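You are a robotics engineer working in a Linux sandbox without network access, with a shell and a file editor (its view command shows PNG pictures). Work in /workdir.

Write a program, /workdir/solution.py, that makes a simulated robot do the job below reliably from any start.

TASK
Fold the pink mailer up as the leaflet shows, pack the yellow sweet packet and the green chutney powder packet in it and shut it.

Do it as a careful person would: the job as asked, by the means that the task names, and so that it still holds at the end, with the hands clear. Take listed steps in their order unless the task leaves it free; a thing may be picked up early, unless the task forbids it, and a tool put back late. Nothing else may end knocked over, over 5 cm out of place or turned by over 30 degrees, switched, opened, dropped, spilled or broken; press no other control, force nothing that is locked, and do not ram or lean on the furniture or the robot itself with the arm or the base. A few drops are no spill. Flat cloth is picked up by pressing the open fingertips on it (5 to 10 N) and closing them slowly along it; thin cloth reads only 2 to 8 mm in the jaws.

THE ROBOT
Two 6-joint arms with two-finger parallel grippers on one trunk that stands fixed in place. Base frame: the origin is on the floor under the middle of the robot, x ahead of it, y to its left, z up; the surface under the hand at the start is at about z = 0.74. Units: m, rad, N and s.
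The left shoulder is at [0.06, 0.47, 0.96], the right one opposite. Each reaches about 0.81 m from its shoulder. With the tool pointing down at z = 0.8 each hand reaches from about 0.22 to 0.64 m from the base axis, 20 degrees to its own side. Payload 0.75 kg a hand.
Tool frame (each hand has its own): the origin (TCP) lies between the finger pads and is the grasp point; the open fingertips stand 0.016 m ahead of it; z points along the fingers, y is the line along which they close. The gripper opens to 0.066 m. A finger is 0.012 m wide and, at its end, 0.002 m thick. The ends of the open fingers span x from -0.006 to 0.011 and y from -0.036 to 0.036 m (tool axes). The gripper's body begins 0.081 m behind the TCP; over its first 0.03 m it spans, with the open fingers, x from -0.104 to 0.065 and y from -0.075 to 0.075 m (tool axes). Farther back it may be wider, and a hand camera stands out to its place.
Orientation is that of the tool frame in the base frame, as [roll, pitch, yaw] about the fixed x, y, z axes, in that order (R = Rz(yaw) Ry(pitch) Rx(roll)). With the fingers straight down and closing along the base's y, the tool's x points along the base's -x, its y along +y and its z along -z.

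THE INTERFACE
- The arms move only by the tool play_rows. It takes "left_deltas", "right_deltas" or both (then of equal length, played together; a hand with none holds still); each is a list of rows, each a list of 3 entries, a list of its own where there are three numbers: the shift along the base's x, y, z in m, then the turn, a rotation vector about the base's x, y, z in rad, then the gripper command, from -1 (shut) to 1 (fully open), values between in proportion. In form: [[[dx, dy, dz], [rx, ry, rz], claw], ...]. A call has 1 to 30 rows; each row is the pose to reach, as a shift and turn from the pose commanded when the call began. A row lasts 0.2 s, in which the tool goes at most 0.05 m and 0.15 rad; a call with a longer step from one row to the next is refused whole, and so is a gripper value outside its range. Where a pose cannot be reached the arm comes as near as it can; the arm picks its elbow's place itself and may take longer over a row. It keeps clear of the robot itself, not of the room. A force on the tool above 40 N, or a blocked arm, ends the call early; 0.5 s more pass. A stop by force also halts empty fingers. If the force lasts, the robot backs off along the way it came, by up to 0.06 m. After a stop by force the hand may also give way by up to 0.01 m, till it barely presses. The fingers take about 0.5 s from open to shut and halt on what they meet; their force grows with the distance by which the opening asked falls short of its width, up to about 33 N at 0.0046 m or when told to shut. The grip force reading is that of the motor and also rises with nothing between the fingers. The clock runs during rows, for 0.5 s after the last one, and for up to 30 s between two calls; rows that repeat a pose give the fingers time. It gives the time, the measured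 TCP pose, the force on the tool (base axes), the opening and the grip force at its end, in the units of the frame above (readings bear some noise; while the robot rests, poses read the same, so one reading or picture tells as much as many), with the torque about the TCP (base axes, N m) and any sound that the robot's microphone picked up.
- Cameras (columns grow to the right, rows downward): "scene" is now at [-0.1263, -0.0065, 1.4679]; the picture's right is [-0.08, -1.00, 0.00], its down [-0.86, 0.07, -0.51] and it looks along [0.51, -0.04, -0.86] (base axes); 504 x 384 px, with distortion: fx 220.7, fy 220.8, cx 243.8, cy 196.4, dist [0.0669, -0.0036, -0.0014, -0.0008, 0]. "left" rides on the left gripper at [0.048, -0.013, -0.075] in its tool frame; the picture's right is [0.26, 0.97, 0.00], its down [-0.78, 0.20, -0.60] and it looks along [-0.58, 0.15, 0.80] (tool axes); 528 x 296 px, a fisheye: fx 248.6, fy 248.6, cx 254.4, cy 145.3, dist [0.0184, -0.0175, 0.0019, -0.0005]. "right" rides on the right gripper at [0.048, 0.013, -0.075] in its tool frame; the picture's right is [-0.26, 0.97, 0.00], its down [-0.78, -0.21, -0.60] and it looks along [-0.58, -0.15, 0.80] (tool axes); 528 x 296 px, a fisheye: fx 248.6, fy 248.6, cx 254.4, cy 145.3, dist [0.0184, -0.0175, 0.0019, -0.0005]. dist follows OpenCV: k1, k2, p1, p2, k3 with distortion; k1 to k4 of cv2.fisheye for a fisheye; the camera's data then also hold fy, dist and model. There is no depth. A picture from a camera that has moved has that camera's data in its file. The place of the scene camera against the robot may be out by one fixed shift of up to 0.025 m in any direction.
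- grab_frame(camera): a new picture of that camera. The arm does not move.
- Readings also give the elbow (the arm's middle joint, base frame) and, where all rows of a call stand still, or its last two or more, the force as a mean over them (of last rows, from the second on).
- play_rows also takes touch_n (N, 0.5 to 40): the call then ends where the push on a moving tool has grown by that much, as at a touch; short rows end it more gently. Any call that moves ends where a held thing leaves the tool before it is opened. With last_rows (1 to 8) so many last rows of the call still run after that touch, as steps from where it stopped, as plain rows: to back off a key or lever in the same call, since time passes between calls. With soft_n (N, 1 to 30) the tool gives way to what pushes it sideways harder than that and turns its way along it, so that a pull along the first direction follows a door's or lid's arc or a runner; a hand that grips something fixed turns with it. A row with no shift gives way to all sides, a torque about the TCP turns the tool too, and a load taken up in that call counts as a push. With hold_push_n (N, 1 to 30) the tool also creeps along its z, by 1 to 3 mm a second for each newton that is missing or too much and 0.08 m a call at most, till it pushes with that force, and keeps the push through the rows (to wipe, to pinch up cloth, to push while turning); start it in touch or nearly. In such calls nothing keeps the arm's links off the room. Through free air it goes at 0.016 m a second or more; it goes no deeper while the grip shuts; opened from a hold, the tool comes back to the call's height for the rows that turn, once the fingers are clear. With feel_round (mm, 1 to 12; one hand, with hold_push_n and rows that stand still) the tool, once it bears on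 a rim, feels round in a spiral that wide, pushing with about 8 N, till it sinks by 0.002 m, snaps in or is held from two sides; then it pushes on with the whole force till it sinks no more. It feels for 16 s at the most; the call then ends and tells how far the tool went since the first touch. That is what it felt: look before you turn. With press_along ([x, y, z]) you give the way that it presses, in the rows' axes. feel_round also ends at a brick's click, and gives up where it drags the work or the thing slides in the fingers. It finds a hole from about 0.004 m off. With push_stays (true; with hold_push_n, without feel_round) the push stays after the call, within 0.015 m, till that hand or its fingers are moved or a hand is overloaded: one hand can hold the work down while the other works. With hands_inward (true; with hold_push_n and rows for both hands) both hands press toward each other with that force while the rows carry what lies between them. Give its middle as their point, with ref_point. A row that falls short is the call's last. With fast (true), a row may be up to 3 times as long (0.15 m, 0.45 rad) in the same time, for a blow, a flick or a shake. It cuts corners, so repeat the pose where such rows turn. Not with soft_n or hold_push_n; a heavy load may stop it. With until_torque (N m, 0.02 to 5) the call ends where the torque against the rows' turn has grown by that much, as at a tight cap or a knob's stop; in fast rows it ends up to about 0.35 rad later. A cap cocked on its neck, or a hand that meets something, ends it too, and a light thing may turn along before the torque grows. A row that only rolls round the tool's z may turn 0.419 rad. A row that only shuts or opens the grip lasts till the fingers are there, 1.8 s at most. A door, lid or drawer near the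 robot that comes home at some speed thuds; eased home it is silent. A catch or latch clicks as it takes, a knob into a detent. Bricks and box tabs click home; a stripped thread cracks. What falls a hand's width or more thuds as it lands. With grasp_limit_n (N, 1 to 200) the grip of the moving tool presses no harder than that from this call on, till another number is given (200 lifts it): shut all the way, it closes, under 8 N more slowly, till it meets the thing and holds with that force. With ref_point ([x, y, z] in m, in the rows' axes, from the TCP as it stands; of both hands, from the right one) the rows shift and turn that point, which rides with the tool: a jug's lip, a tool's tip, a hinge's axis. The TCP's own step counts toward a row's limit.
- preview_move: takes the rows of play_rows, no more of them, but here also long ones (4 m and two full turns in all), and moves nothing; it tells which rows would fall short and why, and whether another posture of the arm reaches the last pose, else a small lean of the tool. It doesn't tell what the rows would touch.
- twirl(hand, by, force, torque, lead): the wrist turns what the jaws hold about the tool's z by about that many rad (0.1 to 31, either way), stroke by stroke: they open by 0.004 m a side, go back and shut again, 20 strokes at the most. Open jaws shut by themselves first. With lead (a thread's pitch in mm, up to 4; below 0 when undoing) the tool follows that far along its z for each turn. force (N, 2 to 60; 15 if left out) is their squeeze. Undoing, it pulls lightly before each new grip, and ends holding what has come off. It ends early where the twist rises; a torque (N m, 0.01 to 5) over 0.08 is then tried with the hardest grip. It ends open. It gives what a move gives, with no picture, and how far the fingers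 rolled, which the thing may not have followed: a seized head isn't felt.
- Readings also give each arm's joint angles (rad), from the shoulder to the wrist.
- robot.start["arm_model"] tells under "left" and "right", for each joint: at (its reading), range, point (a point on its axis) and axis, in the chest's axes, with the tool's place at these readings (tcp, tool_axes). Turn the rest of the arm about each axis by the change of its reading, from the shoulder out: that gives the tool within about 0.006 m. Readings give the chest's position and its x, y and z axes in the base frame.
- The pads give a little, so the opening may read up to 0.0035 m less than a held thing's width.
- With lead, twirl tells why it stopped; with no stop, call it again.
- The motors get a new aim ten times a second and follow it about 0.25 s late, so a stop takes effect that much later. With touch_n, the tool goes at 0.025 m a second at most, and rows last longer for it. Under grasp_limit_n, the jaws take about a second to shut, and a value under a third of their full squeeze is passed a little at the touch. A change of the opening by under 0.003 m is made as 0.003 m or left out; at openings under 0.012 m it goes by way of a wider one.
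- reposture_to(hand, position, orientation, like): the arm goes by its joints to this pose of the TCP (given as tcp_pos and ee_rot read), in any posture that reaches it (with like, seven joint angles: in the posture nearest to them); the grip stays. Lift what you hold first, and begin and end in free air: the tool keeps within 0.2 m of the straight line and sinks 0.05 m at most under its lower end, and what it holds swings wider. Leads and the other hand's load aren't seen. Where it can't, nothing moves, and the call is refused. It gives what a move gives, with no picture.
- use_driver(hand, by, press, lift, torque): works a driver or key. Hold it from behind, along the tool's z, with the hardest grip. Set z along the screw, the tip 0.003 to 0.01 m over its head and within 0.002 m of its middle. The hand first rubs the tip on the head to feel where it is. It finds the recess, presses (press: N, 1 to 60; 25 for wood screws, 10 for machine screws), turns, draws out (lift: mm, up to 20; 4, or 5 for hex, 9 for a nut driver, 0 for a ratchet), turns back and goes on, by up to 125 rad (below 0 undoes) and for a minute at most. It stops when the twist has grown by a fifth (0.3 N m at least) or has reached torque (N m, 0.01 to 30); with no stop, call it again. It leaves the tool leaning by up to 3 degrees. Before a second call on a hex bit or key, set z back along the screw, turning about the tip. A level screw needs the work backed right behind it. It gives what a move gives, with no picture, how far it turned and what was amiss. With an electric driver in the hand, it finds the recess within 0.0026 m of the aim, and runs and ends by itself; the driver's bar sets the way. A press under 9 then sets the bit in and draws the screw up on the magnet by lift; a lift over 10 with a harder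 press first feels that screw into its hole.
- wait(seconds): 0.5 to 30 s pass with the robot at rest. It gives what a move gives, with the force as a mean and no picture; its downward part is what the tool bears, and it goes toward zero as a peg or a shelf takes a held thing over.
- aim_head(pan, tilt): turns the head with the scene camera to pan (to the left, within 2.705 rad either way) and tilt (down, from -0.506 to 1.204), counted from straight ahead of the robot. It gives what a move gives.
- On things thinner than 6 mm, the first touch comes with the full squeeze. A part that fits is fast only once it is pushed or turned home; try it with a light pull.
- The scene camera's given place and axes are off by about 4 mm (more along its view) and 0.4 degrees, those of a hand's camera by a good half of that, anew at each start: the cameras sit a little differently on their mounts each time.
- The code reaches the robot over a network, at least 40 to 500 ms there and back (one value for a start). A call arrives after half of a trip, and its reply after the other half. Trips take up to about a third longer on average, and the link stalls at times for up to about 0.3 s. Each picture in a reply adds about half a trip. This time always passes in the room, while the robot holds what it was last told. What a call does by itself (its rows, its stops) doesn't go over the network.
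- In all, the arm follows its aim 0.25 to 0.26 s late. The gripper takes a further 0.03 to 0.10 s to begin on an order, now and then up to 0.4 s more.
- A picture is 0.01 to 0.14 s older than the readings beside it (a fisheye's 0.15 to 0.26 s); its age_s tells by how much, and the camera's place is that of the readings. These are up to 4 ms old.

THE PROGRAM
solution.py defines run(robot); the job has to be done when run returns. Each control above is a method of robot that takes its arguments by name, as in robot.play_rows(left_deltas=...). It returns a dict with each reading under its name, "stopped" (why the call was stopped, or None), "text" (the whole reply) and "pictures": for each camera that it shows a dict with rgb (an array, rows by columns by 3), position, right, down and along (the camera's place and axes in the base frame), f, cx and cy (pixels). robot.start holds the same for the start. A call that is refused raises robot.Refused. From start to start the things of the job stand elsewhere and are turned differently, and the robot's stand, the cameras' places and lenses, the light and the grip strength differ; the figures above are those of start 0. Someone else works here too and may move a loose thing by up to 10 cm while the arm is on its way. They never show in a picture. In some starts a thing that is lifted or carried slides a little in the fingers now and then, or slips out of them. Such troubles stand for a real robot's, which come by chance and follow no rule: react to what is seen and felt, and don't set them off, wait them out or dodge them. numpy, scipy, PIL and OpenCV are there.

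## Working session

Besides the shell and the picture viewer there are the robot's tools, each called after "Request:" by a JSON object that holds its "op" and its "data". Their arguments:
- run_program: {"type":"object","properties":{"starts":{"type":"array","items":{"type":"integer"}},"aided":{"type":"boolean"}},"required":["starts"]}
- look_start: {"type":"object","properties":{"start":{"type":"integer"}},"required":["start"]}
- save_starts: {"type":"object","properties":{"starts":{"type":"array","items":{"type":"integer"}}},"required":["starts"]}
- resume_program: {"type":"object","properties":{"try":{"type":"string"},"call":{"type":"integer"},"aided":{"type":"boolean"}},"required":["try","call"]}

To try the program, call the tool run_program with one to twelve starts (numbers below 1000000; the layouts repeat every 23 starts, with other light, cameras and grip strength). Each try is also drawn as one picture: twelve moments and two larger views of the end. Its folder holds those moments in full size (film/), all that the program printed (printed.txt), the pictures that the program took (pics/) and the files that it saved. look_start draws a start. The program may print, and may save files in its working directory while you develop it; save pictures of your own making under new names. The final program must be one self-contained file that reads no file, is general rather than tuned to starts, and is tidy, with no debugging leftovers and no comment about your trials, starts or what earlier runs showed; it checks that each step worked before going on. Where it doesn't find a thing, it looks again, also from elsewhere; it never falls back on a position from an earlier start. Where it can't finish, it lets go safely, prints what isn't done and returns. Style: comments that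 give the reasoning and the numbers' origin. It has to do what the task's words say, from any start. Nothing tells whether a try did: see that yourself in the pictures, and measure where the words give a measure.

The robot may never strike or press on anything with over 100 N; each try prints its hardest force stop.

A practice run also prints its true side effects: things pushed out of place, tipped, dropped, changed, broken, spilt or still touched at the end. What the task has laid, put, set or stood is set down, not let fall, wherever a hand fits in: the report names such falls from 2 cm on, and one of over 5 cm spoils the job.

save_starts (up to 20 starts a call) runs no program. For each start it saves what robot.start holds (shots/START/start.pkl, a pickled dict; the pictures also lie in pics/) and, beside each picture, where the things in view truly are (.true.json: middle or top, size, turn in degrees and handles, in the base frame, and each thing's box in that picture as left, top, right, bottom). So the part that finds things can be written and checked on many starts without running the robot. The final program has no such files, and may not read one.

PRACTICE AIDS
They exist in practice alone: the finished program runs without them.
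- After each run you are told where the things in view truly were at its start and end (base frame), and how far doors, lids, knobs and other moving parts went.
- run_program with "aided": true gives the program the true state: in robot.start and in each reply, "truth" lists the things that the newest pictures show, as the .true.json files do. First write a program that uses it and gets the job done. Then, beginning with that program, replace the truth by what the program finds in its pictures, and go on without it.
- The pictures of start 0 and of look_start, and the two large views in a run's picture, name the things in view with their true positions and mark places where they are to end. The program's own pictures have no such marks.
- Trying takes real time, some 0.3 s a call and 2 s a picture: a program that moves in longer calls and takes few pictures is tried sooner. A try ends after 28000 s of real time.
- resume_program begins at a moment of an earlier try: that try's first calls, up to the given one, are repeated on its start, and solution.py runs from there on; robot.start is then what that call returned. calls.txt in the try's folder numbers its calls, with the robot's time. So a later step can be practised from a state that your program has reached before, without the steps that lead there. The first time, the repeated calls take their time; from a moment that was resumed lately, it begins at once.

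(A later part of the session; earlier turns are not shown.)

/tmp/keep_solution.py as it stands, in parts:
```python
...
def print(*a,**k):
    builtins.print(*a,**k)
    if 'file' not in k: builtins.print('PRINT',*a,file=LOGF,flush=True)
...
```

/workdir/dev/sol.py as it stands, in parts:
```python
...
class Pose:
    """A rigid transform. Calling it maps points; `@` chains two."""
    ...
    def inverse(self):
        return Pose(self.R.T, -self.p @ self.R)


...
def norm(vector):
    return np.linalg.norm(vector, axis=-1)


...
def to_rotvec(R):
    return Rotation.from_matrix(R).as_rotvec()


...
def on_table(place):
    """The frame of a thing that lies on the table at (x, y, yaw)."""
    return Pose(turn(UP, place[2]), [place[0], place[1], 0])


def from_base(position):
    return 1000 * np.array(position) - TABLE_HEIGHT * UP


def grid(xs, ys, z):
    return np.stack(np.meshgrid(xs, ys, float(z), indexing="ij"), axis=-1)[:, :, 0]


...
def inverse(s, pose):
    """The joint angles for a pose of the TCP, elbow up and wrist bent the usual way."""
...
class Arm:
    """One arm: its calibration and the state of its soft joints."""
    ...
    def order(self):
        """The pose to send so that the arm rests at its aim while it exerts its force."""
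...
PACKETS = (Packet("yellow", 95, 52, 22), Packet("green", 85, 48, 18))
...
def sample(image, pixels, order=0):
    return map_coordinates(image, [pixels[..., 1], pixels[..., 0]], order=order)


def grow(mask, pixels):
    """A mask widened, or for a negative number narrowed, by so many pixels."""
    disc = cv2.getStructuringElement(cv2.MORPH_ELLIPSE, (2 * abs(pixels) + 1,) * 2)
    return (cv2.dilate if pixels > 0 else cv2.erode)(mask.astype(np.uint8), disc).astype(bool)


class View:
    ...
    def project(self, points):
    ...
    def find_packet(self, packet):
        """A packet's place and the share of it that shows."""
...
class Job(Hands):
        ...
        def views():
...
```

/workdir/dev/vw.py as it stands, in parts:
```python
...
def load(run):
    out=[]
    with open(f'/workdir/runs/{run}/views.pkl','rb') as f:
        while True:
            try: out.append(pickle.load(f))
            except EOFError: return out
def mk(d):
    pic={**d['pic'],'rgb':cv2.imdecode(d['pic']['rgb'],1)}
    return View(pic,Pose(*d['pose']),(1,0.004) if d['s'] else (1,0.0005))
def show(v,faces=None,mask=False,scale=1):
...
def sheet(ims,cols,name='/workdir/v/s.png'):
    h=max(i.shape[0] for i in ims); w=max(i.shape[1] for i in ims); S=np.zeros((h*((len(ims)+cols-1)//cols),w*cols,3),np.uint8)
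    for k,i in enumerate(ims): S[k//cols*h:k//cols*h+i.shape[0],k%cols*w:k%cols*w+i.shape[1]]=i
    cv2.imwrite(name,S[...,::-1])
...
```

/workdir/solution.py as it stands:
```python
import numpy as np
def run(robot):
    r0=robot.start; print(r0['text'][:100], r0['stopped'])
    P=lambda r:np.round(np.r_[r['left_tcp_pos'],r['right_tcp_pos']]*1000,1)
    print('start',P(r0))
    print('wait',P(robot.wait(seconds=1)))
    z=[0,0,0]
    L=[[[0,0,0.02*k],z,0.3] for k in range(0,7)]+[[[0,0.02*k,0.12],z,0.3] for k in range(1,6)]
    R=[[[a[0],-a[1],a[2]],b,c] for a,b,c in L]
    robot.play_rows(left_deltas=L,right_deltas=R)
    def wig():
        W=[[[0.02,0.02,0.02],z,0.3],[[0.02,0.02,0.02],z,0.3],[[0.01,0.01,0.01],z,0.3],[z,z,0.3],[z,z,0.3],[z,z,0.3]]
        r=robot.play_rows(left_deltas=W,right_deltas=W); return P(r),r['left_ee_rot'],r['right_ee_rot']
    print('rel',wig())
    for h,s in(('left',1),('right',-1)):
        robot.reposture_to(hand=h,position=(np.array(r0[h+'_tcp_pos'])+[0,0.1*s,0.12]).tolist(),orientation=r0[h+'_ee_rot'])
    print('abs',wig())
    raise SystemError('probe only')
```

```bash
cd /workdir && cp /tmp/keep_solution.py solution.py && cat > /tmp/t.py <<'EOF'
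import sys; sys.path.insert(0,'/workdir/dev')
from sol import *
for s,p,e,rel,ab in((1,[0.3858,0.0778,0.772],[-3.045,0.436,-3.101],[-3.033,0.442,-3.094],[-3.051,0.429,-3.102]),(-1,[0.3873,-0.0712,0.774],[3.10,0.445,-3.07],[3.086,0.454,-3.069],[3.109,0.442,-3.067])):
    a=Arm(s); E=lambda e:Rotation.from_euler('xyz',e).as_matrix(); P=Pose(E(e),from_base(p)); a.aim=inverse(s,P); o=a.order()
    print(np.round(o.p-P.p,1),np.round(to_rotvec(o.R@P.R.T),4),np.round(to_rotvec(E(rel)@E(ab).T),4))
EOF
python3 /tmp/t.py
```

```text
[ 4. -6. 13.] [-0.0239 -0.0173 -0.002 ] [-0.0157 -0.0137  0.0004]
[ 4.   6.  13.3] [ 0.0244 -0.0175  0.002 ] [ 0.0216 -0.0104  0.008 ]
```

```bash
cd /workdir && grep -h -A1 "out of reach" runs/0[4-6]*/log.txt | cut -c1-330 | head -20
```

```text
  >> left hand out of reach, approached as far as the arm can: row 5 (row 5: the arm would meet the robot's body; short by 0.004 m and 0.0 rad)
191 fold_ear:8 L(-102,154,12) e(-11,41,-4) F2 g0 
FAILED a pose is out of reach
PRINT FAILED 7 fold the left ears a pose is out of reach
--
  >> right hand out of reach, approached as far as the arm can: row 8 (row 8: the arm would meet the robot's body; short by 0.007 m and 0.017 rad)
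104 hold:3 R(-17,-23,3) e(-2,-3,1) F23 g0 M=(302,-9,2)
FAILED a pose is out of reach
PRINT FAILED 3 lift the lid a pose is out of reach
--
  >> right hand out of reach, approached as far as the arm can: row 5 (row 5: joint 2 at its end (1 is at the shoulder); short by 0.012 m and 0.0 rad)
292 hold:2 R(-21,-10,33) e(-2,-2,19) F5 g0 bw=77
  >> right hand out of reach, approached as far as the arm can: row 3 (row 3: joint 2 at its end (1 is at the shoulder); short by 0.005 m and 0.0 rad)
293 hold:3 R(-19,-8,10) e(-1,-1,8) F3 g0 
--
  >> left hand out of reach, approached as far as the arm can: row 2 (row 2: joint 2 at its end (1 is at the shoulder); short by 0.01 m and 0.0 rad)
338 pick:17 L(674,253,10) e(-1,0,6) F2 g66 
--
  >> left hand out of reach, approached as far as the arm can: row 12 (row 12: the arm would meet the robot's body; short by 0.008 m and 0.0 rad)
  >> left hand out of reach, approached as far as the arm can: row 4 (row 4: joint 2 at its end (1 is at the shoulder); short by 0.008 m and 0.0 rad)
```

```bash
cd /workdir && cut -c1-260 runs/066_start53/log.txt | head -40; cat src/g_setup.py
```

```text
== 0 find the things @2 t=2
3 step_aside:3 L(303,404,250) e(3,4,-0) F2 g66 R(301,-400,253) e(1,0,3) F3 g66 M=(377,-113,-6) Y=(333,194,15,11,0) G=(470,-326,-63,9,0)
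6 calibrate:7 L(18,272,85) e(1,1,-2) F1 g66 R(17,-273,84) e(-1,-1,-2) F1 g66 
10 calibrate:7 L(88,185,117) e(-2,0,-1) F4 g66 R(90,-186,115) e(-1,0,-2) F3 g66 
14 calibrate:7 L(108,176,114) e(-1,0,0) F4 g66 R(109,-176,114) e(-1,0,-0) F4 g66 
18 calibrate:12 L(-10,214,153) e(0,-1,3) F4 g66 R(-9,-214,150) e(1,1,-0) F3 g66 
CAL (374.5,-114.1,-5.5) gauge(-2.5,-1.1,0.2) res (0,0,0,1,0,0,1) head (-10,7,18) (7,-3,4,-24,12,34)(-1,-5,-0) (1,5,-12,5,32,26)(1,-1,1) 0.9s
== 1 make room @20 t=27
21 pick:3 L(352,199,76) e(-2,1,1) F3 g66 M=(375,-114,-6) Y=(330,193,15,11,0) G=(468,-327,-63,9,0)
24 pick:11 L(331,192,30) e(0,0,-0) F2 g66 
PRINT Trying to make room: the yellow packet has moved.
28 withdraw:7 L(-58,305,130) e(1,-1,-0) F1 g66 
29 withdraw:9 L(-11,214,150) e(-1,-1,0) F3 g66 
30 withdraw:7 R(-18,-207,209) e(2,0,-1) F2 g66 
31 withdraw:9 R(-10,-216,149) e(0,-1,-1) F2 g66 
32 step_aside:3 L(-123,504,253) e(0,-1,3) F3 g66 R(-46,-291,249) e(0,1,-1) F1 g66 
34 inspect:3 L(-8,217,148) e(2,2,-2) F3 g66 R(-11,-217,149) e(-1,-2,-1) F1 g66 
38 LOOK (374.7,-114.3,-5.5) err(0.1,-0.2,-0.0)  mis 19/26532 16/26957 0/5093 0.2s 
39 pick:3 L(355,199,74) e(1,2,-1) F3 g66 
42 pick:11 L(332,190,29) e(1,-1,-1) F1 g66 
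PRINT Trying to make room: the yellow packet has moved.
46 withdraw:7 L(-59,304,131) e(0,0,0) F3 g66 
47 withdraw:9 L(-10,214,151) e(0,-1,1) F3 g66 
48 step_aside:3 L(-124,505,250) e(0,1,-0) F2 g66 R(-47,-292,249) e(-1,0,-1) F2 g66 
50 inspect:3 L(-15,213,151) e(-5,-2,1) F3 g66 R(-8,-216,150) e(2,-1,0) F2 g66 
54 LOOK (374.7,-114.3,-5.5) err(0.1,-0.2,-0.0)  mis 19/26669 15/26893 0/5093 0.3s 
55 pick:3 L(353,197,74) e(-1,0,-1) F3 g66 
58 pick:11 L(330,192,30) e(-1,1,-0) F2 g66 
PRINT Trying to make room: the yellow packet has moved.
62 withdraw:7 L(-60,307,128) e(0,0,-2) F3 g66 
63 withdraw:9 L(-10,215,150) e(0,0,-0) F4 g66 
64 step_aside:3 L(-125,505,254) e(-1,0,4) F2 g66 R(-47,-292,251) e(0,0,1) F1 g66 
66 inspect:3 L(-15,212,151) e(-5,-3,1) F4 g66 R(-8,-215,150) e(2,0,-0) F2 g66 
70 LOOK (374.7,-114.2,-5.5) err(0.2,-0.2,0.0)  mis 18/26833 17/26988 0/5098 0.2s 
71 pick:3 L(354,200,73) e(0,3,-2) F3 g66 
74 pick:11 L(329,193,28) e(-2,2,-2) F2 g66 
PRINT Trying to make room: the yellow packet has moved.
78 withdraw:7 L(-61,306,130) e(0,0,-0) F2 g66 
79 withdraw:9 L(-9,216,149) e(1,1,-1) F4 g66 
80 step_aside:3 L(-123,503,247) e(1,-1,-3) F3 g66 R(-47,-292,250) e(0,0,-0) F2 g66 
# ------------------------------------------------------------------------------------ getting ready

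TABLE_FRICTION = 0.3
PARKING_X = WORK_X + 200  # the hands work close to the table up to 150 mm beyond the mailer's middle

# Views of the blank for the calibration: the point (u, |v|) looked at, the fingertips' distance from it,
# and the tool's tilt, back and roll. They span the postures in which the hands work.
HIGH_VIEWS = ((10, 150, 150, 35, 5, 90), (60, 140, 130, 15, -5, 160), (150, 130, 130, 15, 0, 20))
LOW_VIEWS = ((20, 170, 110, 55, 10, 70), (170, 110, 110, 50, 0, 0), (-10, 160, 90, 15, 0, 0),
             (0, 200, 90, 0, -8, -100), (130, 130, 80, 10, -10, 100), (-60, 120, 90, 30, 0, 150))


def fit_blank(view, guess):
    return fit([view], lambda place: card_faces(place, {}), guess, [20, 20, 10], (20, 14, 8, 5, 3))[0]


def survey(job):
    """Find the blank and the room on the table, with the arms out of the head's view."""
    job.step_aside()
    view = job.eyes.view()
    place = fit_blank(view, view.search_card({}))
    against, agreeing = view.misfit(card_faces(place, {}))
    require(against < 0.05 * agreeing, "the flat mailer is not in view")
    job.set_place(place)
    calibrate(job, HIGH_VIEWS)

    view.pose = job.eyes.camera(0, None, reported_pose(view.picture), job.eyes.head_error)
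    bare = view.bare_table()
    xs, ys = TOP_CELLS[:, 0, 0], TOP_CELLS[0, :, 1]
    # As near the robot's middle as the table allows: a fingertip has to land beside each side flap.
    job.work_y = np.clip(0, ys[bare[0]].min() + 270, ys[bare[0]].max() - 270)
    job.leaflet_x = xs[0] + 4 * np.percentile(bare[:, abs(ys - job.work_y) < 100].sum(axis=0), 10)
    free = bare & ~sample(view.masks["pink"], view.project(TOP_CELLS))
    room = 4 * cv2.distanceTransform(free.astype(np.uint8), cv2.DIST_L2, 5)[abs(xs - PARKING_X) < 40].min(axis=0)
    for s in SIDES:
        merit = np.minimum(room, 60) - 0.2 * abs(s * (ys - job.work_y) - 280)
        job.parking[s] = np.array([PARKING_X, ys[merit.argmax()], 0])
    found = sorted(((job.locate(packet, view), packet) for packet in PACKETS), key=lambda pair: -pair[0][1])
    for s, (place, packet) in zip(SIDES, found):
        job.packets[s], job.seen_at[s] = packet, place


def calibrate(job, views):
    """Show the blank to the cameras and solve for the errors of both arms, which are some degrees a joint."""
    good, before = dict.fromkeys(SIDES, 0), fit_blank(job.eyes.view(), job.place)
    job.eyes.forget_unsolved()
    job.frame = on_table([np.clip(job.place[0], 310, 340), job.place[1] / 2, 0])  # within both arms' reach
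    for u, v, distance, *posture in views:
        # In the tool's axes, the camera has its best view along (-0.33, 0, 0.94), past the fingertips.
        job.fly({s: [tip([u, s * v, 0] - distance * lean(s, *posture) @ [-0.33, 0, 0.94], lean(s, *posture), OPEN)]
                 for s in SIDES})
        job.wait(0.5)  # the fisheye's picture lags
        for s in SIDES:
            good[s] += job.eyes.sight_blank(s, job.place)
    job.fly({s: [lookout(s)] for s in SIDES})
    require(norm(fit_blank(job.eyes.view(), before) - before) < 5, "the mailer has been moved")
    require(job.eyes.sight_blank(0, job.place) and min(good.values()) > len(views) / 2, "the outline is unclear")
    job.set_place(job.eyes.calibrate(job.place))


def drag(job, goal, R):
    """Slide the blank toward a place with a fingertip on each side flap: they grip it better than the table does."""
    def spot(s, place, height=2):
        u = np.clip(330 - job.place[0] + s * 140 * sin(job.place[2]), -15, 45)  # off the platform, yet in reach
        return on_table(place)([u, s * 140, height])

    def pulling(s, before, after):
        way = spot(s, after) - spot(s, before)
        return tip(spot(s, after), R(s), force=7 * (TABLE_FRICTION * way / (norm(way) + 1) - UP))

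    job.frame = Pose()
    job.fly({s: [tip(spot(s, job.place, height), R(s)) for height in (110, 30)] for s in SIDES})
    job.look()
    job.frame = Pose()
    job.move({s: [tip(spot(s, job.place, 14), R(s))] for s in SIDES}, rest=0)
    job.move({s: [tip(spot(s, job.place), R(s)), pulling(s, job.place, job.place)] for s in SIDES}, step=5)
    # Away from the leaflet first, so that the lid does not swing into it.
    places = [job.place] + [(min(x, goal[0]), y, yaw) for x, y, yaw in np.linspace(job.place, goal, 5)]
    job.move({s: [pulling(s, *stage) for stage in zip(places, places[1:])] for s in SIDES}, step=10)
    for arm in job.arms.values():
        arm.aim = arm.read  # the arms trail; left to catch up, they would flick the card
    job.move({s: job.lift_off(s, 40) for s in SIDES}, rest=0)
    job.set_place(goal)
    job.inspect({})


def bring(job, x, R):
    """Drag the blank till it faces the robot at x."""
    goal = np.array([x, job.work_y, 0])
    for _ in range(3):
        if (abs(job.place - goal) > [7, 12, 2.5]).any():
            drag(job, goal, R)
    require((abs(job.place - goal) < [12, 20, 5]).all(), "the blank does not follow the fingers")


def square_up(job):
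    """Turn the blank to face the robot, 25 mm short of the leaflet, and calibrate finely there."""
    bring(job, min(330, job.leaflet_x - 310), lambda s: lean(s, 15, 8, 25))
    calibrate(job, LOW_VIEWS)


def move_up(job):
    bring(job, WORK_X, lambda s: lean(s, 25, 0, 90))


def slide_box(job):
    """Take the finished box by its side walls and slide it back to the work place."""
    goal = np.array([WORK_X, job.work_y, 0])
    job.fly({s: [astride(s, 125, 30, v=150), astride(s, 85, 30)] for s in SIDES})
    job.move({s: [astride(s, 45, 30), astride(s, 45, 0, rows=3)] for s in SIDES}, step=12, rest=4, grasp_limit_n=GRIP)
    frames = [job.frame.inverse() @ on_table(place) for place in np.linspace(job.place, goal, 5)]
    job.move({s: [job.here(s)._replace(pose=frame @ job.here(s).pose) for frame in frames] for s in SIDES}, step=10)
    job.set_place(goal)
    job.move({s: [astride(s, 45, 30, rows=3), astride(s, 85, 30), astride(s, 125, 30, v=150)] for s in SIDES},
             step=15, rest=0, grasp_limit_n=200)
    job.inspect({})


def keep_in_reach(job):
    """Each fold shifts the mailer a little; bring it back before that adds up."""
    off = abs(job.place - [WORK_X, job.work_y, 0])
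    if job.latched and (off > [18, 25, 6]).any():
        slide_box(job)
    elif not job.latched and (off > [11, 20, 4.5]).any():
        move_up(job)
```

```bash
cd /workdir && cat src/c_net.py src/d_see.py; cat dev/vw.py
```

```text
# ------------------------------------------------------------------------------------ the mailer

# The blank, measured in rectified pictures of it. Creases lie in the middle of the card's thickness.
CARD = 2.6
WALL_U, LID_U, FLAP_U = 56.5, 119.7, 229  # creases of the front and back walls, the lid, the flap
EAR_V, WING_V = 87.4, 79.5
SIDE_V, TOP_V, INNER_V, EDGE_V = 90.8, 153.8, 160.6, 220.3  # a side's three creases and its free edge

Panel = namedtuple("Panel", "parent outward crease corners")


def make_net():
    """Each panel with its parent, the way from its crease to its free edge, and that crease's distance."""
    net = {
        "bottom": Panel(None, None, 0, rectangle(-WALL_U, WALL_U, -SIDE_V, SIDE_V)),
        "front wall": Panel("bottom", -U, WALL_U, rectangle(-118.5, -WALL_U, -EAR_V, EAR_V)),
        "back wall": Panel("bottom", U, WALL_U, rectangle(WALL_U, LID_U, -EAR_V, EAR_V)),
        "lid": Panel("back wall", U, LID_U, rectangle(LID_U, FLAP_U, -WING_V, WING_V)),
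        "flap": Panel("lid", U, FLAP_U, [(FLAP_U, -75), (267, -74.5), (279, -69), (285.5, -57),
                                         (285.5, 57), (279, 69), (267, 74.5), (FLAP_U, 75)]),
    }
    ear = np.array([(59.5, EAR_V), (117.5, EAR_V), (116.5, 112), (102, 138), (61, 138)])
    wing = [(121.5, WING_V), (127, 98), (138, 111), (151, 122), (167, 131), (185, 133.5), (203, 132.5),
            (222, WING_V)]
    inner_wall = [(-53.5, INNER_V), (53.5, INNER_V), (51.5, EDGE_V), (-51.5, EDGE_V)]
    for s in SIDES:
        for name, parent, crease, corners in (
                ("front ear", "front wall", EAR_V, ear * [-1, 1]),
                ("back ear", "back wall", EAR_V, ear),
                ("outer wall", "bottom", SIDE_V, rectangle(-58, 58, SIDE_V, TOP_V)),
                ("wall top", sided(s, "outer wall"), TOP_V, rectangle(-56, 56, TOP_V, INNER_V)),
                ("inner wall", sided(s, "wall top"), INNER_V, inner_wall),
                ("wing", "lid", WING_V, wing)):
            net[sided(s, name)] = Panel(parent, s * V, crease, np.multiply(corners, [1, s]))
    return net


def sided(s, name):
    return f"{HAND[s]} {name}"


NET = make_net()
CREASES = list(NET)[1:]
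RIMS = {name: rim(part.corners, 7) + CARD / 2 * UP for name, part in NET.items()}


def bend(name, angle):
    """What folding a panel up by an angle does to its points."""
    part = NET[name]
    crease = part.crease * part.outward + CARD / 2 * UP
    R = turn(np.array([part.outward[1], -part.outward[0], 0]), angle)
    return Pose(R, crease - R @ crease)


def panel(name, *angles):
    """The map from the flat blank to a folded panel, for the angles of the creases from the bottom out to it."""
    return panel(NET[name].parent, *angles[:-1]) @ bend(name, angles[-1]) if angles else Pose()


def card_faces(place, angles):
    """All panels as (rim, half the thickness as a vector), in the world frame."""
    poses = {"bottom": on_table(place)}
    for name in CREASES:
        poses[name] = poses[NET[name].parent] @ bend(name, angles.get(name, 0))
    return [(pose(RIMS[name]), CARD / 2 * pose.R[:, 2]) for name, pose in poses.items()]


Packet = namedtuple("Packet", "colour length width height")
PACKETS = (Packet("yellow", 95, 52, 22), Packet("green", 85, 48, 18))


# ------------------------------------------------------------------------------------ seeing

TOP_CELLS = grid(np.arange(280, 800, 4), np.arange(-600, 600, 4), 0)


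def reported_pose(picture):
    axes = np.column_stack([picture["right"], picture["down"], picture["along"]])
    return Pose(Rotation.from_matrix(axes).as_matrix(), from_base(picture["position"]))


def sample(image, pixels, order=0):
    return map_coordinates(image, [pixels[..., 1], pixels[..., 0]], order=order)


def grow(mask, pixels):
    """A mask widened, or for a negative number narrowed, by so many pixels."""
    disc = cv2.getStructuringElement(cv2.MORPH_ELLIPSE, (2 * abs(pixels) + 1,) * 2)
    return (cv2.dilate if pixels > 0 else cv2.erode)(mask.astype(np.uint8), disc).astype(bool)


class View:
    """A picture sorted into colours, with its camera's pose and how far (mm, rad) that may be off."""

    def __init__(self, picture, pose, slack):
        self.picture, self.pose, self.slack = picture, pose, np.repeat(slack, 3)
        rgb = cv2.GaussianBlur(picture["rgb"].astype(np.float32) + 4, (0, 0), 0.8)
        red, green, blue = np.moveaxis(rgb / np.percentile(rgb, 90), 2, 0)
        # Log ratios hardly change with the light. Magenta: card 0.35, greys 0, wood -0.18.
        reddish, bluish = np.log(red / green), np.log(blue / green)
        magenta = reddish + bluish
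        self.masks = {
            "pink": (magenta > 0.16) & (reddish > 0.1) & (red > 0.3),
            "yellow": (bluish < -0.75) & (reddish > 0) & (red > 0.3),
            "green": (reddish < -0.25) & (bluish < 0) & (green > 0.2),
            "wood": (magenta < 0.03) & (reddish > 0) & (-0.65 < bluish) & (bluish < -0.18) & (red > 0.45),
        }
        self.lit = green > 0.55  # the robot is black: an edge against it is no outline of the thing
        self.pinkness = red + blue - 1.9 * green  # linear and nil on wood, so blur does not move its edges

    def project(self, points):
        x, y, z = np.moveaxis(self.pose.inverse()(points), -1, 0)
        k = self.picture["dist"]
        if self.picture["model"] == "fisheye":
            radius = np.hypot(x, y) + 1e-9
            theta = np.minimum(np.arctan2(radius, z), 1.6)
            a, b = np.array([x, y]) * theta * np.polyval([*k[3::-1], 1], theta**2) / radius
        else:
            x, y = np.clip([x / z, y / z], -2, 2)
            r2 = x * x + y * y
            scale = np.polyval([k[4], k[1], k[0], 1], r2)
            a = x * scale + 2 * k[2] * x * y + k[3] * (r2 + 2 * x * x)
            b = y * scale + 2 * k[3] * x * y + k[2] * (r2 + 2 * y * y)
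        lens = self.picture
        return np.stack([lens["cx"] + lens["f"] * a, lens["cy"] + lens["fy"] * b], axis=-1)

    @cached_property
    def edges(self):
        """Where pink borders on a lit background: sub-pixel points and outward normals."""
        slopes = [cv2.Sobel(self.pinkness, cv2.CV_32F, *way) for way in ((1, 0), (0, 1))]
        steep = np.hypot(*slopes)
        rows, columns = np.nonzero(cv2.Canny(*[(1000 * g).astype(np.int16) for g in slopes], 200, 350, None, True))
        points = np.column_stack([columns, rows]).astype(float)
        normals = -np.column_stack([g[rows, columns] for g in slopes]) / steep[rows, columns, None]
        before, at, after = (sample(steep, points + d * normals, 1) for d in (-1, 0, 1))
        peak = (before - after) / np.minimum(2 * (before - 2 * at + after), -1e-6)
        points += np.clip(peak, -1, 1)[:, None] * normals
        background = (self.lit | self.masks["wood"]) & ~self.masks["pink"]
        good = sample(self.masks["pink"], points - 2 * normals) & sample(background, points + 3 * normals)
        return points[good], normals[good]

    def draw(self, faces):
        """The area that faces cover, and their rims in pixels (of the side that the camera sees)."""
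        area = np.zeros(self.lit.shape, np.uint8)
        rims = [self.project(points + np.sign((self.pose.p - points[0]) @ half) * half) for points, half in faces]
        for pixels in rims:
            cv2.fillPoly(area, [np.round(8 * pixels).astype(np.int32)], 1, shift=3)
        return area.astype(bool), rims

    def match(self, faces, reach):
        """Pair the faces' silhouette with edges up to `reach` mm away: indices, normals and gaps in pixels."""
        area, rims = self.draw(faces)
        pixels = np.vstack(rims)
        along = np.vstack([np.roll(r, -1, axis=0) - np.roll(r, 1, axis=0) for r in rims])
        normals = along[:, ::-1] * [1, -1] / (norm(along)[:, None] + 1e-9)
        area = grow(grow(area, 2), -2)
        outward = sample(area, pixels - 2 * normals).astype(int) - sample(area, pixels + 2 * normals)
        shown = (pixels > 3).all(axis=1) & (pixels < np.array(area.shape[::-1]) - 4).all(axis=1)
        points, edge_normals = self.edges
        index = np.flatnonzero((outward != 0) & shown & (len(points) > 0))
        if not len(index):
            return index, np.zeros((0, 2)), np.zeros(0), np.zeros(0)
        pixels, normals = pixels[index], (normals * outward[:, None])[index]
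        scale = self.picture["f"] / norm(np.vstack([p for p, _ in faces])[index] - self.pose.p)
        limit = reach * scale + 1.5
        weight = 1.5 * np.median(limit)  # of a difference in direction against one in place
        _, near = cKDTree(np.c_[points, weight * edge_normals]).query(np.c_[pixels, weight * normals])
        good = (norm(points[near] - pixels) < limit) & ((edge_normals[near] * normals).sum(axis=1) > 0.8)
        gaps = ((points[near] - pixels) * normals).sum(axis=1)
        # An edge is good to 0.4 px and the model to 1 mm; far ones count less, as likely mismatches.
        trust = 1 / np.hypot(0.4, scale) / np.hypot(1, 3 * gaps / limit)**2
        return index[good], normals[good], gaps[good], trust[good]

    def misfit(self, faces):
        """Pixels that speak against the faces being there, and pixels that speak for it."""
        area, _ = self.draw(faces)
        seen = self.masks["pink"]
        _, patches = cv2.connectedComponents(seen.astype(np.uint8))
        joined = seen & np.isin(patches, np.unique(patches[grow(area, -2)]))
        against = (grow(area, -1) & self.masks["wood"]) | (joined & self.lit & ~grow(area, 1))
        return against.sum(), (area & seen).sum()

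    def share_on_wood(self, faces):
        area = grow(self.draw(faces)[0], -1)
        return (area & self.masks["wood"]).sum() / (1 + (area & self.lit).sum())

    def pink_at(self, points):
        """+1 where points fall on pink, -1 on wood, 0 where something else hides them."""
        return sample(self.masks["pink"].astype(np.float32) - self.masks["wood"], self.project(points))

    def search_card(self, angles):
        """The card's place to about 10 mm: of those where it falls on pink, the one that explains the pink best."""
        def cost(place):
            return np.subtract(*self.misfit(card_faces(place, angles)))

        points = np.vstack([0.8 * p + 0.2 * p.mean(axis=0) for p, _ in card_faces(ZERO, angles)])[::7]
        shifts = grid(np.arange(160, 520, 12), np.arange(-240, 241, 12), 0).reshape(-1, 3)
        yaws = np.arange(-60, 61, 5)
        scores = np.ravel([self.pink_at(points @ turn(UP, yaw).T + shifts[:, None]).sum(axis=1) for yaw in yaws])
        places = np.vstack([shifts + [0, 0, yaw] for yaw in yaws])
        return min(places[np.argsort(-scores)[:200]], key=cost)

    def search_turn(self, place):
        """Correct the camera's turn, roughly, by the flat blank at a known place."""
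        cells = grid(np.arange(-180, 350, 14), np.arange(-280, 281, 14), 0).reshape(-1, 3)
        inside = np.any([Delaunay(part.corners).find_simplex(cells[:, :2]) >= 0 for part in NET.values()], axis=0)
        rays, steps = on_table(place)(cells) - self.pose.p, np.radians(np.arange(-15, 16, 2.5))
        best = max((from_rotvec(vector) for vector in product(steps, repeat=3)),
                   key=lambda R: self.pink_at(self.pose.p + rays @ R) @ (inside - 0.5))
        self.pose = Pose(best @ self.pose.R, self.pose.p)

    def find_packet(self, packet):
        """A packet's place and the share of it that shows."""
        colour, length, width, height = packet
        cells = grid(np.arange(150, 720, 2), np.arange(-540, 540, 2), 0)
        # Both the foot and the top of a box lie within its silhouette, which cuts the side faces off.
        seen = grow(grow(self.masks[colour], 2), -2)
        footprint = sample(seen, self.project(cells)) & sample(seen, self.project(cells + height * UP))
        outlines, _ = cv2.findContours(footprint.astype(np.uint8), cv2.RETR_EXTERNAL, cv2.CHAIN_APPROX_NONE)
        if not outlines:
            return None, 0
        columns, rows = max(outlines, key=cv2.contourArea)[:, 0].T
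        middle, sides, yaw = cv2.minAreaRect(cells[rows, columns, :2].astype(np.float32))
        shown = (sides[0] + 2) * (sides[1] + 2) / (length * width)
        return np.r_[middle, yaw if sides[0] > sides[1] else yaw - 90], shown if shown > 0.2 else 0

    def bare_table(self):
        """Which of the `TOP_CELLS` are table top with nothing on it that stays there."""
        top = grow(grow(sample(np.any(list(self.masks.values()), axis=0), self.project(TOP_CELLS)), 3), -3)
        xs, ys = TOP_CELLS[:, 0, 0], TOP_CELLS[0, :, 1]
        for s in SIDES:
            # Wooden things beyond a side edge can only lengthen a row, so the short rows give that edge.
            edge = np.percentile([np.max(s * ys[row], initial=0) for row in top[xs < 520]], 20)
            top[:, s * ys > edge] = False
        return np.logical_and.accumulate(top, axis=0)  # the pictures on the leaflet are pink too


def fit(views, model, guess, spread, reaches):
    """Fit the outline of `model(x)` to the views by iterated closest edges, letting the cameras give a little.

    Returns x, and the covariance of x followed by six terms a view (shift and turn of its camera).
    The views' poses are corrected in place.
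    """
    n = len(guess)
    spread = np.concatenate([spread, *[view.slack for view in views]])
    change = np.zeros(len(spread))
    poses = [view.pose for view in views]
    for reach in reaches:
        x = guess + change[:n]
        faces = model(x)
        points = np.vstack([p for p, _ in faces])
        motion = np.zeros((len(points), 3, n))
        for i in range(n):
            motion[:, :, i] = (np.vstack([p for p, _ in model(x + 0.1 * np.eye(n)[i])]) - points) / 0.1
        system, wanted = [np.diag(1 / spread)], [-change / spread]
        for k, view in enumerate(views):
            index, normals, gaps, trust = view.match(faces, reach)
            at = points[index]
            slope = np.column_stack([((view.project(at + d) - view.project(at)) * normals).sum(axis=1)
                                     for d in np.eye(3)])
            block = np.zeros((len(index), len(spread)))
            block[:, :n] = np.einsum("pi,pij->pj", slope, motion[index])
            block[:, n + 6 * k:n + 6 * k + 6] = -np.c_[slope, np.cross(at - view.pose.p, slope)]
            trust = trust / max(1, reach / 4)  # while the pairs are rough, the guess counts for more
            system.append(block * trust[:, None])
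            wanted.append(gaps * trust)
        system = np.vstack(system)
        covariance = np.linalg.inv(system.T @ system)
        change += covariance @ (system.T @ np.concatenate(wanted))
        for view, pose, own in zip(views, poses, change[n:].reshape(-1, 6)):
            view.pose = Pose(from_rotvec(own[3:]) @ pose.R, pose.p + own[:3])
    return guess + change[:n], covariance


import sys,pickle; sys.path.insert(0,'/workdir/dev')
from sol import *
def load(run):
    out=[]
    with open(f'/workdir/runs/{run}/views.pkl','rb') as f:
        while True:
            try: out.append(pickle.load(f))
            except EOFError: return out
def mk(d):
    pic={**d['pic'],'rgb':cv2.imdecode(d['pic']['rgb'],1)}
    return View(pic,Pose(*d['pose']),(1,0.004) if d['s'] else (1,0.0005))
def show(v,faces=None,mask=False,scale=1):
    im=v.picture['rgb'].copy()
    if mask:
        im=(im*0.3).astype(np.uint8)
        for k,c in dict(pink=(255,100,255),wood=(160,120,60),yellow=(255,255,0),green=(0,255,0)).items(): im[v.masks[k]]=c
    im=cv2.resize(im,None,fx=scale,fy=scale,interpolation=cv2.INTER_CUBIC)
    if faces:
        for r in v.draw(faces)[1]: cv2.polylines(im,[np.round(8*((r+.5)*scale-.5)).astype(np.int32)],True,(0,0,255),1,cv2.LINE_AA,3)
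    return im
def sheet(ims,cols,name='/workdir/v/s.png'):
    h=max(i.shape[0] for i in ims); w=max(i.shape[1] for i in ims); S=np.zeros((h*((len(ims)+cols-1)//cols),w*cols,3),np.uint8)
    for k,i in enumerate(ims): S[k//cols*h:k//cols*h+i.shape[0],k%cols*w:k%cols*w+i.shape[1]]=i
    cv2.imwrite(name,S[...,::-1])
ab=lambda n:''.join(w[0] for w in n.split())
```

```bash
cd /workdir && cat > /tmp/t.py <<'EOF'
import sys; sys.path.insert(0,'/workdir/dev')
from vw import *
D=[d for d in load('066_start53') if d['at'].startswith('pick')][:2]
ims=[]
for d in D:
    v=mk(d); ims+=[show(v),show(v,mask=True)]; print(d['n'],v.find_packet(PACKETS[0]),d['packets']['yellow'])
    p=PACKETS[0]; top=grid(np.linspace(-0.4,0,9)*p.length,np.linspace(-0.4,0.4,9)*p.width,p.height)
    for q in v.project(on_table(d['packets']['yellow'][0])(top)).reshape(-1,2): cv2.circle(ims[-1],tuple(int(x) for x in q),1,(255,0,0),-1)
sheet(ims,2)
EOF
python3 /tmp/t.py
```

```text
23 (array([330.80499268, 191.48132324,  14.93141842]), 0.9979475604829653) (array([329.52607135, 192.79461198,  15.18515538]), 11.0, 0)
25 (array([333.20001221, 179.3999939 ,  18.43494606]), 0.5936705579679477) (array([329.52607135, 192.79461198,  15.18515538]), 11.0, 0)
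```

View /workdir/v/s.png

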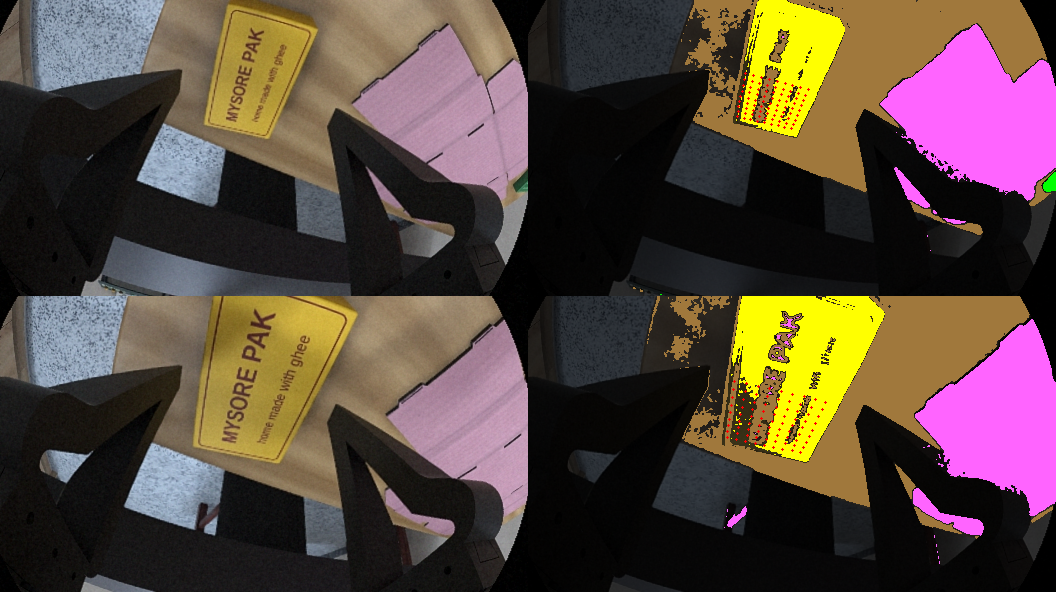

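```bash
cd /workdir && cat > /tmp/t.py <<'EOF'
import sys,glob,os; sys.path.insert(0,'/workdir/dev')
from vw import *
for f in sorted(glob.glob('runs/0[56]*/views.pkl')):
    run=f.split('/')[1]
    if run[:3] not in('059','066','058','057'): continue
    D=[d for d in load(run) if d['at'].startswith('pick') and d['packets']]
    o=''
    for d in D[1::2][:4]:
        v=mk(d); p=PACKETS[0 if d['s']==1 else 1]
        top=grid(np.linspace(-0.4,0,9)*p.length,np.linspace(-0.4,0.4,9)*p.width,p.height)
        px=v.project(on_table(d['packets'][p.colour][0])(top))
        rgb=cv2.GaussianBlur(v.picture['rgb'].astype(np.float32)+4,(0,0),0.8); b=np.log(rgb[...,2]/rgb[...,1]); r=np.log(rgb[...,0]/rgb[...,1])
        cov=sample(grow(v.masks[p.colour],4),px).mean()
        if d['s']==1:
            k=sample(r,px)<0.3; o+=f' Y{cov:.2f} b{np.percentile(sample(b,px)[k],[50,90]).round(2)} r{np.median(sample(r,px)):.2f} w{np.percentile(b[grow(v.masks["wood"],-3)],[2,50]).round(2)}{np.median(r[grow(v.masks["wood"],-3)]):.2f}'
        else: o+=f' G{cov:.2f}'
    print(run,o)
EOF
python3 /tmp/t.py
```

```text
057_start10  Y1.00 b[-1.13 -0.91] r0.18 w[-0.41 -0.3 ]0.13 G1.00
057_start11  Y1.00 b[-1.06 -0.89] r0.22 w[-0.4 -0.3]0.16 G1.00 Y1.00 b[-1.1  -0.97] r0.23 w[-0.4  -0.34]0.18 G1.00
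057_start19  Y1.00 b[-1.13 -1.  ] r0.15 w[-0.38 -0.3 ]0.12
057_start2  Y1.00 b[-1.12 -0.95] r0.16 w[-0.39 -0.32]0.15 G1.00
057_start5  Y0.98 b[-0.93 -0.76] r0.19 w[-0.35 -0.29]0.16 G1.00 Y1.00 b[-1.08 -0.9 ] r0.22 w[-0.36 -0.29]0.16 G1.00
057_start9  Y0.99 b[-1.02 -0.86] r0.23 w[-0.43 -0.33]0.19 G1.00
058_start19 
059_start0  Y0.51 b[-0.42 -0.04] r0.16 w[-0.41 -0.33]0.18 Y1.00 b[-1.14 -1.04] r0.19 w[-0.39 -0.32]0.16 G1.00 Y0.98 b[-0.92 -0.7 ] r0.17 w[-0.34 -0.28]0.15
059_start10  Y1.00 b[-1.15 -0.93] r0.18 w[-0.41 -0.3 ]0.13 G1.00 Y0.98 b[-0.97 -0.79] r0.16 w[-0.36 -0.3 ]0.14 G1.00
059_start14  Y1.00 b[-1.07 -0.87] r0.21 w[-0.35 -0.29]0.16 G0.99 Y1.00 b[-1.03 -0.88] r0.21 w[-0.33 -0.27]0.15 G1.00
059_start19  Y1.00 b[-1.12 -1.  ] r0.15 w[-0.38 -0.3 ]0.11 Y1.00 b[-1.03 -0.9 ] r0.17 w[-0.36 -0.29]0.12 G1.00
059_start2  Y1.00 b[-1.12 -0.95] r0.15 w[-0.39 -0.32]0.15 G1.00 Y1.00 b[-0.97 -0.78] r0.15 w[-0.35 -0.29]0.14 Y1.00 b[-0.98 -0.79] r0.15 w[-0.37 -0.31]0.14
059_start9  Y0.99 b[-1.02 -0.85] r0.23 w[-0.42 -0.33]0.19 G1.00
066_start47  Y1.00 b[-1.16 -1.06] r0.22 w[-0.39 -0.33]0.21 G1.00 Y1.00 b[-0.97 -0.79] r0.21 w[-0.36 -0.29]0.20 G1.00
066_start49  Y1.00 b[-1.09 -0.87] r0.19 w[-0.36 -0.31]0.18 G1.00 Y1.00 b[-0.94 -0.77] r0.18 w[-0.35 -0.28]0.17 G1.00
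066_start50  Y0.99 b[-0.98 -0.87] r0.22 w[-0.36 -0.29]0.18 G1.00 Y0.99 b[-1.03 -0.9 ] r0.23 w[-0.33 -0.27]0.17 G1.00
066_start52  Y1.00 b[-1.2 -1. ] r0.19 w[-0.36 -0.29]0.15 G0.96 G1.00
066_start53  Y0.74 b[-0.76 -0.59] r0.15 w[-0.33 -0.25]0.15 Y0.75 b[-0.75 -0.59] r0.15 w[-0.33 -0.25]0.15 Y0.68 b[-0.75 -0.57] r0.15 w[-0.33 -0.25]0.15 Y0.70 b[-0.76 -0.56] r0.15 w[-0.32 -0.25]0.15
066_start54  Y0.93 b[-0.83 -0.67] r0.19 w[-0.38 -0.3 ]0.17 G1.00 Y1.00 b[-0.94 -0.75] r0.17 w[-0.35 -0.27]0.17 G1.00
066_start58  Y1.00 b[-1.24 -1.01] r0.21 w[-0.41 -0.34]0.18 G1.00
066_start59  Y1.00 b[-1.1  -0.91] r0.21 w[-0.35 -0.29]0.17 G0.99 Y0.98 b[-0.91 -0.74] r0.19 w[-0.34 -0.28]0.17 G1.00
066_start61  Y0.98 b[-1.03 -0.75] r0.16 w[-0.29 -0.24]0.12 G1.00 Y0.98 b[-0.91 -0.75] r0.15 w[-0.29 -0.24]0.12 G1.00
066_start62  Y1.00 b[-1.14 -0.86] r0.17 w[-0.41 -0.35]0.12
066_start63  Y1.00 b[-1.03 -0.93] r0.19 w[-0.33 -0.26]0.15 G1.00
066_start64  Y0.47 b[-0.34 -0.07] r0.11 w[-0.38 -0.31]0.14 Y1.00 b[-1.32 -1.12] r0.18 w[-0.4  -0.34]0.15 G1.00 Y1.00 b[-1.09 -0.88] r0.19 w[-0.35 -0.28]0.13
```

```bash
cd /workdir && cat > /tmp/t.py <<'EOF'
import sys,glob,os; sys.path.insert(0,'/workdir/dev')
from vw import *
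from multiprocessing import Pool
TH=(-0.75,-0.65,-0.6,-0.55,-0.5)
def one(run):
    out=[]
    for d in load(run):
        if not d.get('packets') or (d['step'] or 0)>13: continue
        kind='pick' if d['at'].startswith('pick:5') and d['s']==1 else 'head' if d['s']==0 and (d['step'] or 0)<3 else None
        if not kind: continue
        v=mk(d); rgb=cv2.GaussianBlur(v.picture['rgb'].astype(np.float32)+4,(0,0),0.8); R,G,B=np.moveaxis(rgb/np.percentile(rgb,90),2,0); b=np.log(B/G); r=np.log(R/G)
        row=[]
        for t in TH:
            v.masks['yellow']=(b<t)&(r>0)&(R>0.3); p,sh=v.find_packet(PACKETS[0]); T=d['packets']['yellow'][0]
            row.append((999 if p is None else norm((p-T)[:2]),sh,v.masks['yellow'].sum()))
        out.append((run,d['n'],kind,row))
    return out
runs=[f.split('/')[1] for f in sorted(glob.glob('runs/0[56]*/views.pkl'))]
with Pool(8) as P: R=sum(P.map(one,runs),[])
for kind in('pick','head'):
    A=np.array([r[3] for r in R if r[2]==kind]); print(kind,len(A))
    for k,t in enumerate(TH): print(t,'err',np.percentile(A[:,k,0],[50,90,98,100]).round(1),'shown',np.percentile(A[:,k,1],[0,5,50,95,100]).round(2),'px',np.percentile(A[:,k,2],[50,100]))
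print([(r[0],r[1],np.round(r[3][3],1)) for r in R if r[3][3][0]>r[3][0][0]+10][:10])
EOF
python3 /tmp/t.py
```

```text
pick 67
-0.75 err [ 2.   4.1 27.4 42.6] shown [0.   0.81 1.02 1.05 1.06] px [10038. 11872.]
-0.65 err [ 2.   3.9 27.7 42.6] shown [0.   0.83 1.05 1.09 1.11] px [10498. 12537.]
-0.6 err [ 1.9  4.1 27.7 42.6] shown [0.   0.83 1.07 1.1  1.11] px [10638. 12766.]
-0.55 err [ 2.   4.1 27.7 42.6] shown [0.   0.84 1.08 1.11 1.11] px [10791. 12930.]
-0.5 err [ 2.   4.2 27.7 42.6] shown [0.   0.85 1.09 1.13 1.14] px [10930. 13070.]
head 274
-0.75 err [ 11.4  48.9 999.  999. ] shown [0.   0.   1.03 1.21 1.28] px [244. 505.]
-0.65 err [ 11.8  42.2 999.  999. ] shown [0.   0.   1.16 1.35 1.44] px [276. 549.]
-0.6 err [ 11.5  42.6 999.  999. ] shown [0.   0.   1.22 1.42 1.53] px [293.5 569. ]
-0.55 err [ 11.4  42.6 999.  999. ] shown [0.   0.   1.28 1.54 1.67] px [308. 596.]
-0.5 err [ 11.8  43.8 999.  999. ] shown [0.   0.   1.38 1.66 1.78] px [323.5 617. ]
[]
```

```bash
cd /workdir && awk '/^== 12/{f=1} f' runs/066_start58/log.txt | cut -c1-200 | grep -v "settle\|withdraw\|step_aside" | sed -n 9,62p
```

```text
330 right_back_wall:11 R(-38,-139,150) e(2,1,0) F4 g0 
331 inspect:3 L(-9,215,150) e(1,0,-0) F3 g66 R(-8,-216,150) e(2,-1,0) F3 g66 
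335 LOOK (393.5,1.5,2.1) err(0.6,-0.8,-0.3) bw88 l1 f0 lw10 rw-0 lbe104/91 rbe92/87 fw89 rfe91 lfe93 row51 rwt50/41 riw1/8 low46/50 lwt50/27 liw12/36 mis 38/17074 11/18964 88/4043 0.3s 
336 roll_sides:5 L(4,240,104) e(0,0,-1) F1 g49 R(5,-241,103) e(1,0,-1) F1 g48 
337 roll_sides:8 L(4,162,37) e(0,-1,-1) F3 g49 R(3,-162,37) e(-1,1,-1) F3 g48 
338 roll_sides:9 L(5,92,51) e(1,0,-1) F7 g49 R(5,-94,49) e(1,-2,-3) F8 g48 row=90 rwt=76 rbe=90 riw=11 lwt=49 liw=50 low=90 M=(393,0,2)
339 roll_sides:10 L(7,84,49) e(3,1,1) F7 g28 R(8,-85,49) e(4,-3,2) F8 g29 row=88 rwt=99 rbe=89 riw=18 lwt=68 liw=65 low=85 lbe=90 rfe=92 lfe=90
340 wait 8 lwt=69 lbe=89 lfe=89
341 roll_sides:13 L(7,81,15) e(3,4,-0) F3 g32 R(7,-83,14) e(3,-5,-1) F4 g32 row=89 rwt=98 rbe=90 riw=62 lwt=91 liw=72 low=89 rfe=90 lfe=90 M=(393,-1,2)
342 roll_sides:14 L(5,77,14) e(1,-3,2) F3 g26 R(6,-80,14) e(2,0,2) F5 g27 rbe=89 riw=63 lwt=90 liw=74 M=(392,-1,2)
343 roll_sides:15 L(4,87,14) e(0,-1,-0) F6 g8 R(6,-86,15) e(2,1,1) F5 g9 row=90 rwt=73 rbe=90 riw=108 lwt=70 liw=110 low=90 lbe=90 M=(392,1,2)
344 latch:4 L(5,87,14) e(1,-1,0) F3 g9 riw=107
345 latch:5 L(5,87,7) e(1,-1,1) F16 g9 lwt=76 liw=104
346 latch:6 L(5,88,8) e(1,0,1) F1 g18 rwt=74 riw=106 lwt=77 liw=102
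347 latch:10 L(5,87,14) e(1,0,-0) F4 g18 rwt=76 riw=104 tilt=2
348 latch:4 L(4,87,15) e(0,-1,1) F4 g10 rwt=77 lwt=78 liw=103 M=(392,2,2) tilt=3
349 latch:5 L(3,87,7) e(-1,0,1) F18 g10 rwt=76 liw=102 M=(391,2,2)
350 latch:6 L(5,87,9) e(1,0,2) F2 g18 rwt=77 riw=103 M=(392,1,2) tilt=1
351 latch:10 L(4,87,14) e(0,0,-0) F4 g18 rwt=79 riw=101 tilt=2
352 latch:4 L(4,87,15) e(0,0,1) F4 g9 lwt=79 M=(392,2,2)
353 latch:5 L(3,87,7) e(-1,0,1) F19 g9 riw=102 lwt=80 liw=101 M=(391,2,2)
354 latch:6 L(5,88,8) e(1,1,1) F1 g18 riw=101 lwt=79 liw=100 M=(392,1,2)
  >> heard: click, click
355 latch:10 L(5,88,14) e(1,1,-0) F5 g18 rwt=80 riw=100 tilt=1
356 latch:4 R(5,-87,15) e(1,0,1) F2 g9 tilt=2
357 latch:5 R(5,-88,5) e(1,0,-1) F15 g9 M=(393,0,2)
358 latch:6 R(6,-87,8) e(2,0,1) F3 g18 rwt=81 riw=98 M=(393,1,1)
359 latch:10 R(6,-88,14) e(2,0,0) F4 g18 
360 latch:4 R(4,-89,14) e(0,-1,-0) F3 g9 rwt=82 riw=99 liw=101 M=(392,-1,2) tilt=1
361 latch:5 R(5,-88,6) e(1,-1,-0) F14 g9 riw=98 liw=100 M=(392,0,2) tilt=2
362 latch:6 R(6,-89,7) e(2,-2,0) F3 g19 riw=97 M=(394,2,1)
363 latch:10 R(6,-89,13) e(2,-1,-1) F5 g19 
364 latch:4 R(5,-88,15) e(1,-1,1) F3 g9 riw=98 M=(394,-1,1)
365 latch:5 R(7,-88,6) e(3,-1,-0) F15 g9 rwt=83 M=(394,-1,2)
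366 latch:6 R(7,-88,7) e(3,-1,0) F4 g18 riw=97 M=(394,1,1)
367 latch:10 R(7,-89,13) e(3,-1,-1) F4 g18 
368 roll_sides:22 L(4,150,43) e(0,0,-0) F2 g46 R(6,-150,43) e(2,0,-0) F2 g48 lw=10
PRINT Trying to roll the sides in: the tabs have not clicked.
377 inspect:3 L(-9,215,150) e(1,0,-0) F2 g64 R(-11,-215,149) e(-1,0,-1) F4 g65 
381 LOOK (395.5,1.2,1.4) err(1.5,-0.2,0.2) bw88 l1 f1 lw10 rw1 lbe104/90 rbe92 fw90 rfe91 lfe93/90 row88 rwt79/83 riw57/97 low88 lwt78 liw58/100 mis 0/15096 8/16043 90/3521 3.9s 
382 roll_sides:5 L(4,241,104) e(0,0,-0) F2 g48 R(5,-241,104) e(1,0,-0) F2 g50 
383 roll_sides:8 L(4,163,36) e(0,1,-1) F3 g48 R(3,-162,36) e(-1,0,-1) F4 g50 
384 roll_sides:9 L(3,94,46) e(-1,3,-6) F3 g48 R(1,-94,46) e(-3,-2,-6) F5 g50 
  >> heard: click, click
385 roll_sides:10 L(9,86,46) e(5,4,-1) F4 g28 R(8,-85,46) e(4,-3,-1) F6 g29 riw=96 lwt=81 liw=98 bw=89 M=(398,1,1)
386 wait 8 
387 roll_sides:13 L(19,92,18) e(15,15,3) F10 g32 R(18,-94,17) e(14,-17,2) F11 g32 bw=90 lw=12 M=(397,-1,2) tilt=3
388 roll_sides:14 L(17,85,20) e(13,5,8) F10 g26 R(5,-86,10) e(1,-6,-2) F8 g26 lwt=80 liw=99 lw=16 M=(392,-7,-2) tilt=1
389 roll_sides:15 L(5,85,16) e(1,-3,2) F5 g8 R(6,-89,13) e(2,-1,-1) F7 g9 rwt=84 riw=97 lwt=81 bw=89 lw=11 M=(391,-2,0)
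390 latch:4 L(5,85,16) e(1,-3,2) F5 g9 
391 latch:5 L(3,85,7) e(-1,-3,1) F15 g9 rwt=83 rw=-2 M=(390,-1,0)
392 latch:6 L(5,86,8) e(1,-1,1) F3 g18 rwt=84 lwt=80 M=(391,-3,0)
393 latch:10 L(5,87,14) e(1,-1,-0) F5 g18 riw=96 M=(391,-2,0)
394 latch:4 L(3,86,15) e(-1,-2,1) F4 g10 lwt=81 liw=100 M=(389,0,1)
```

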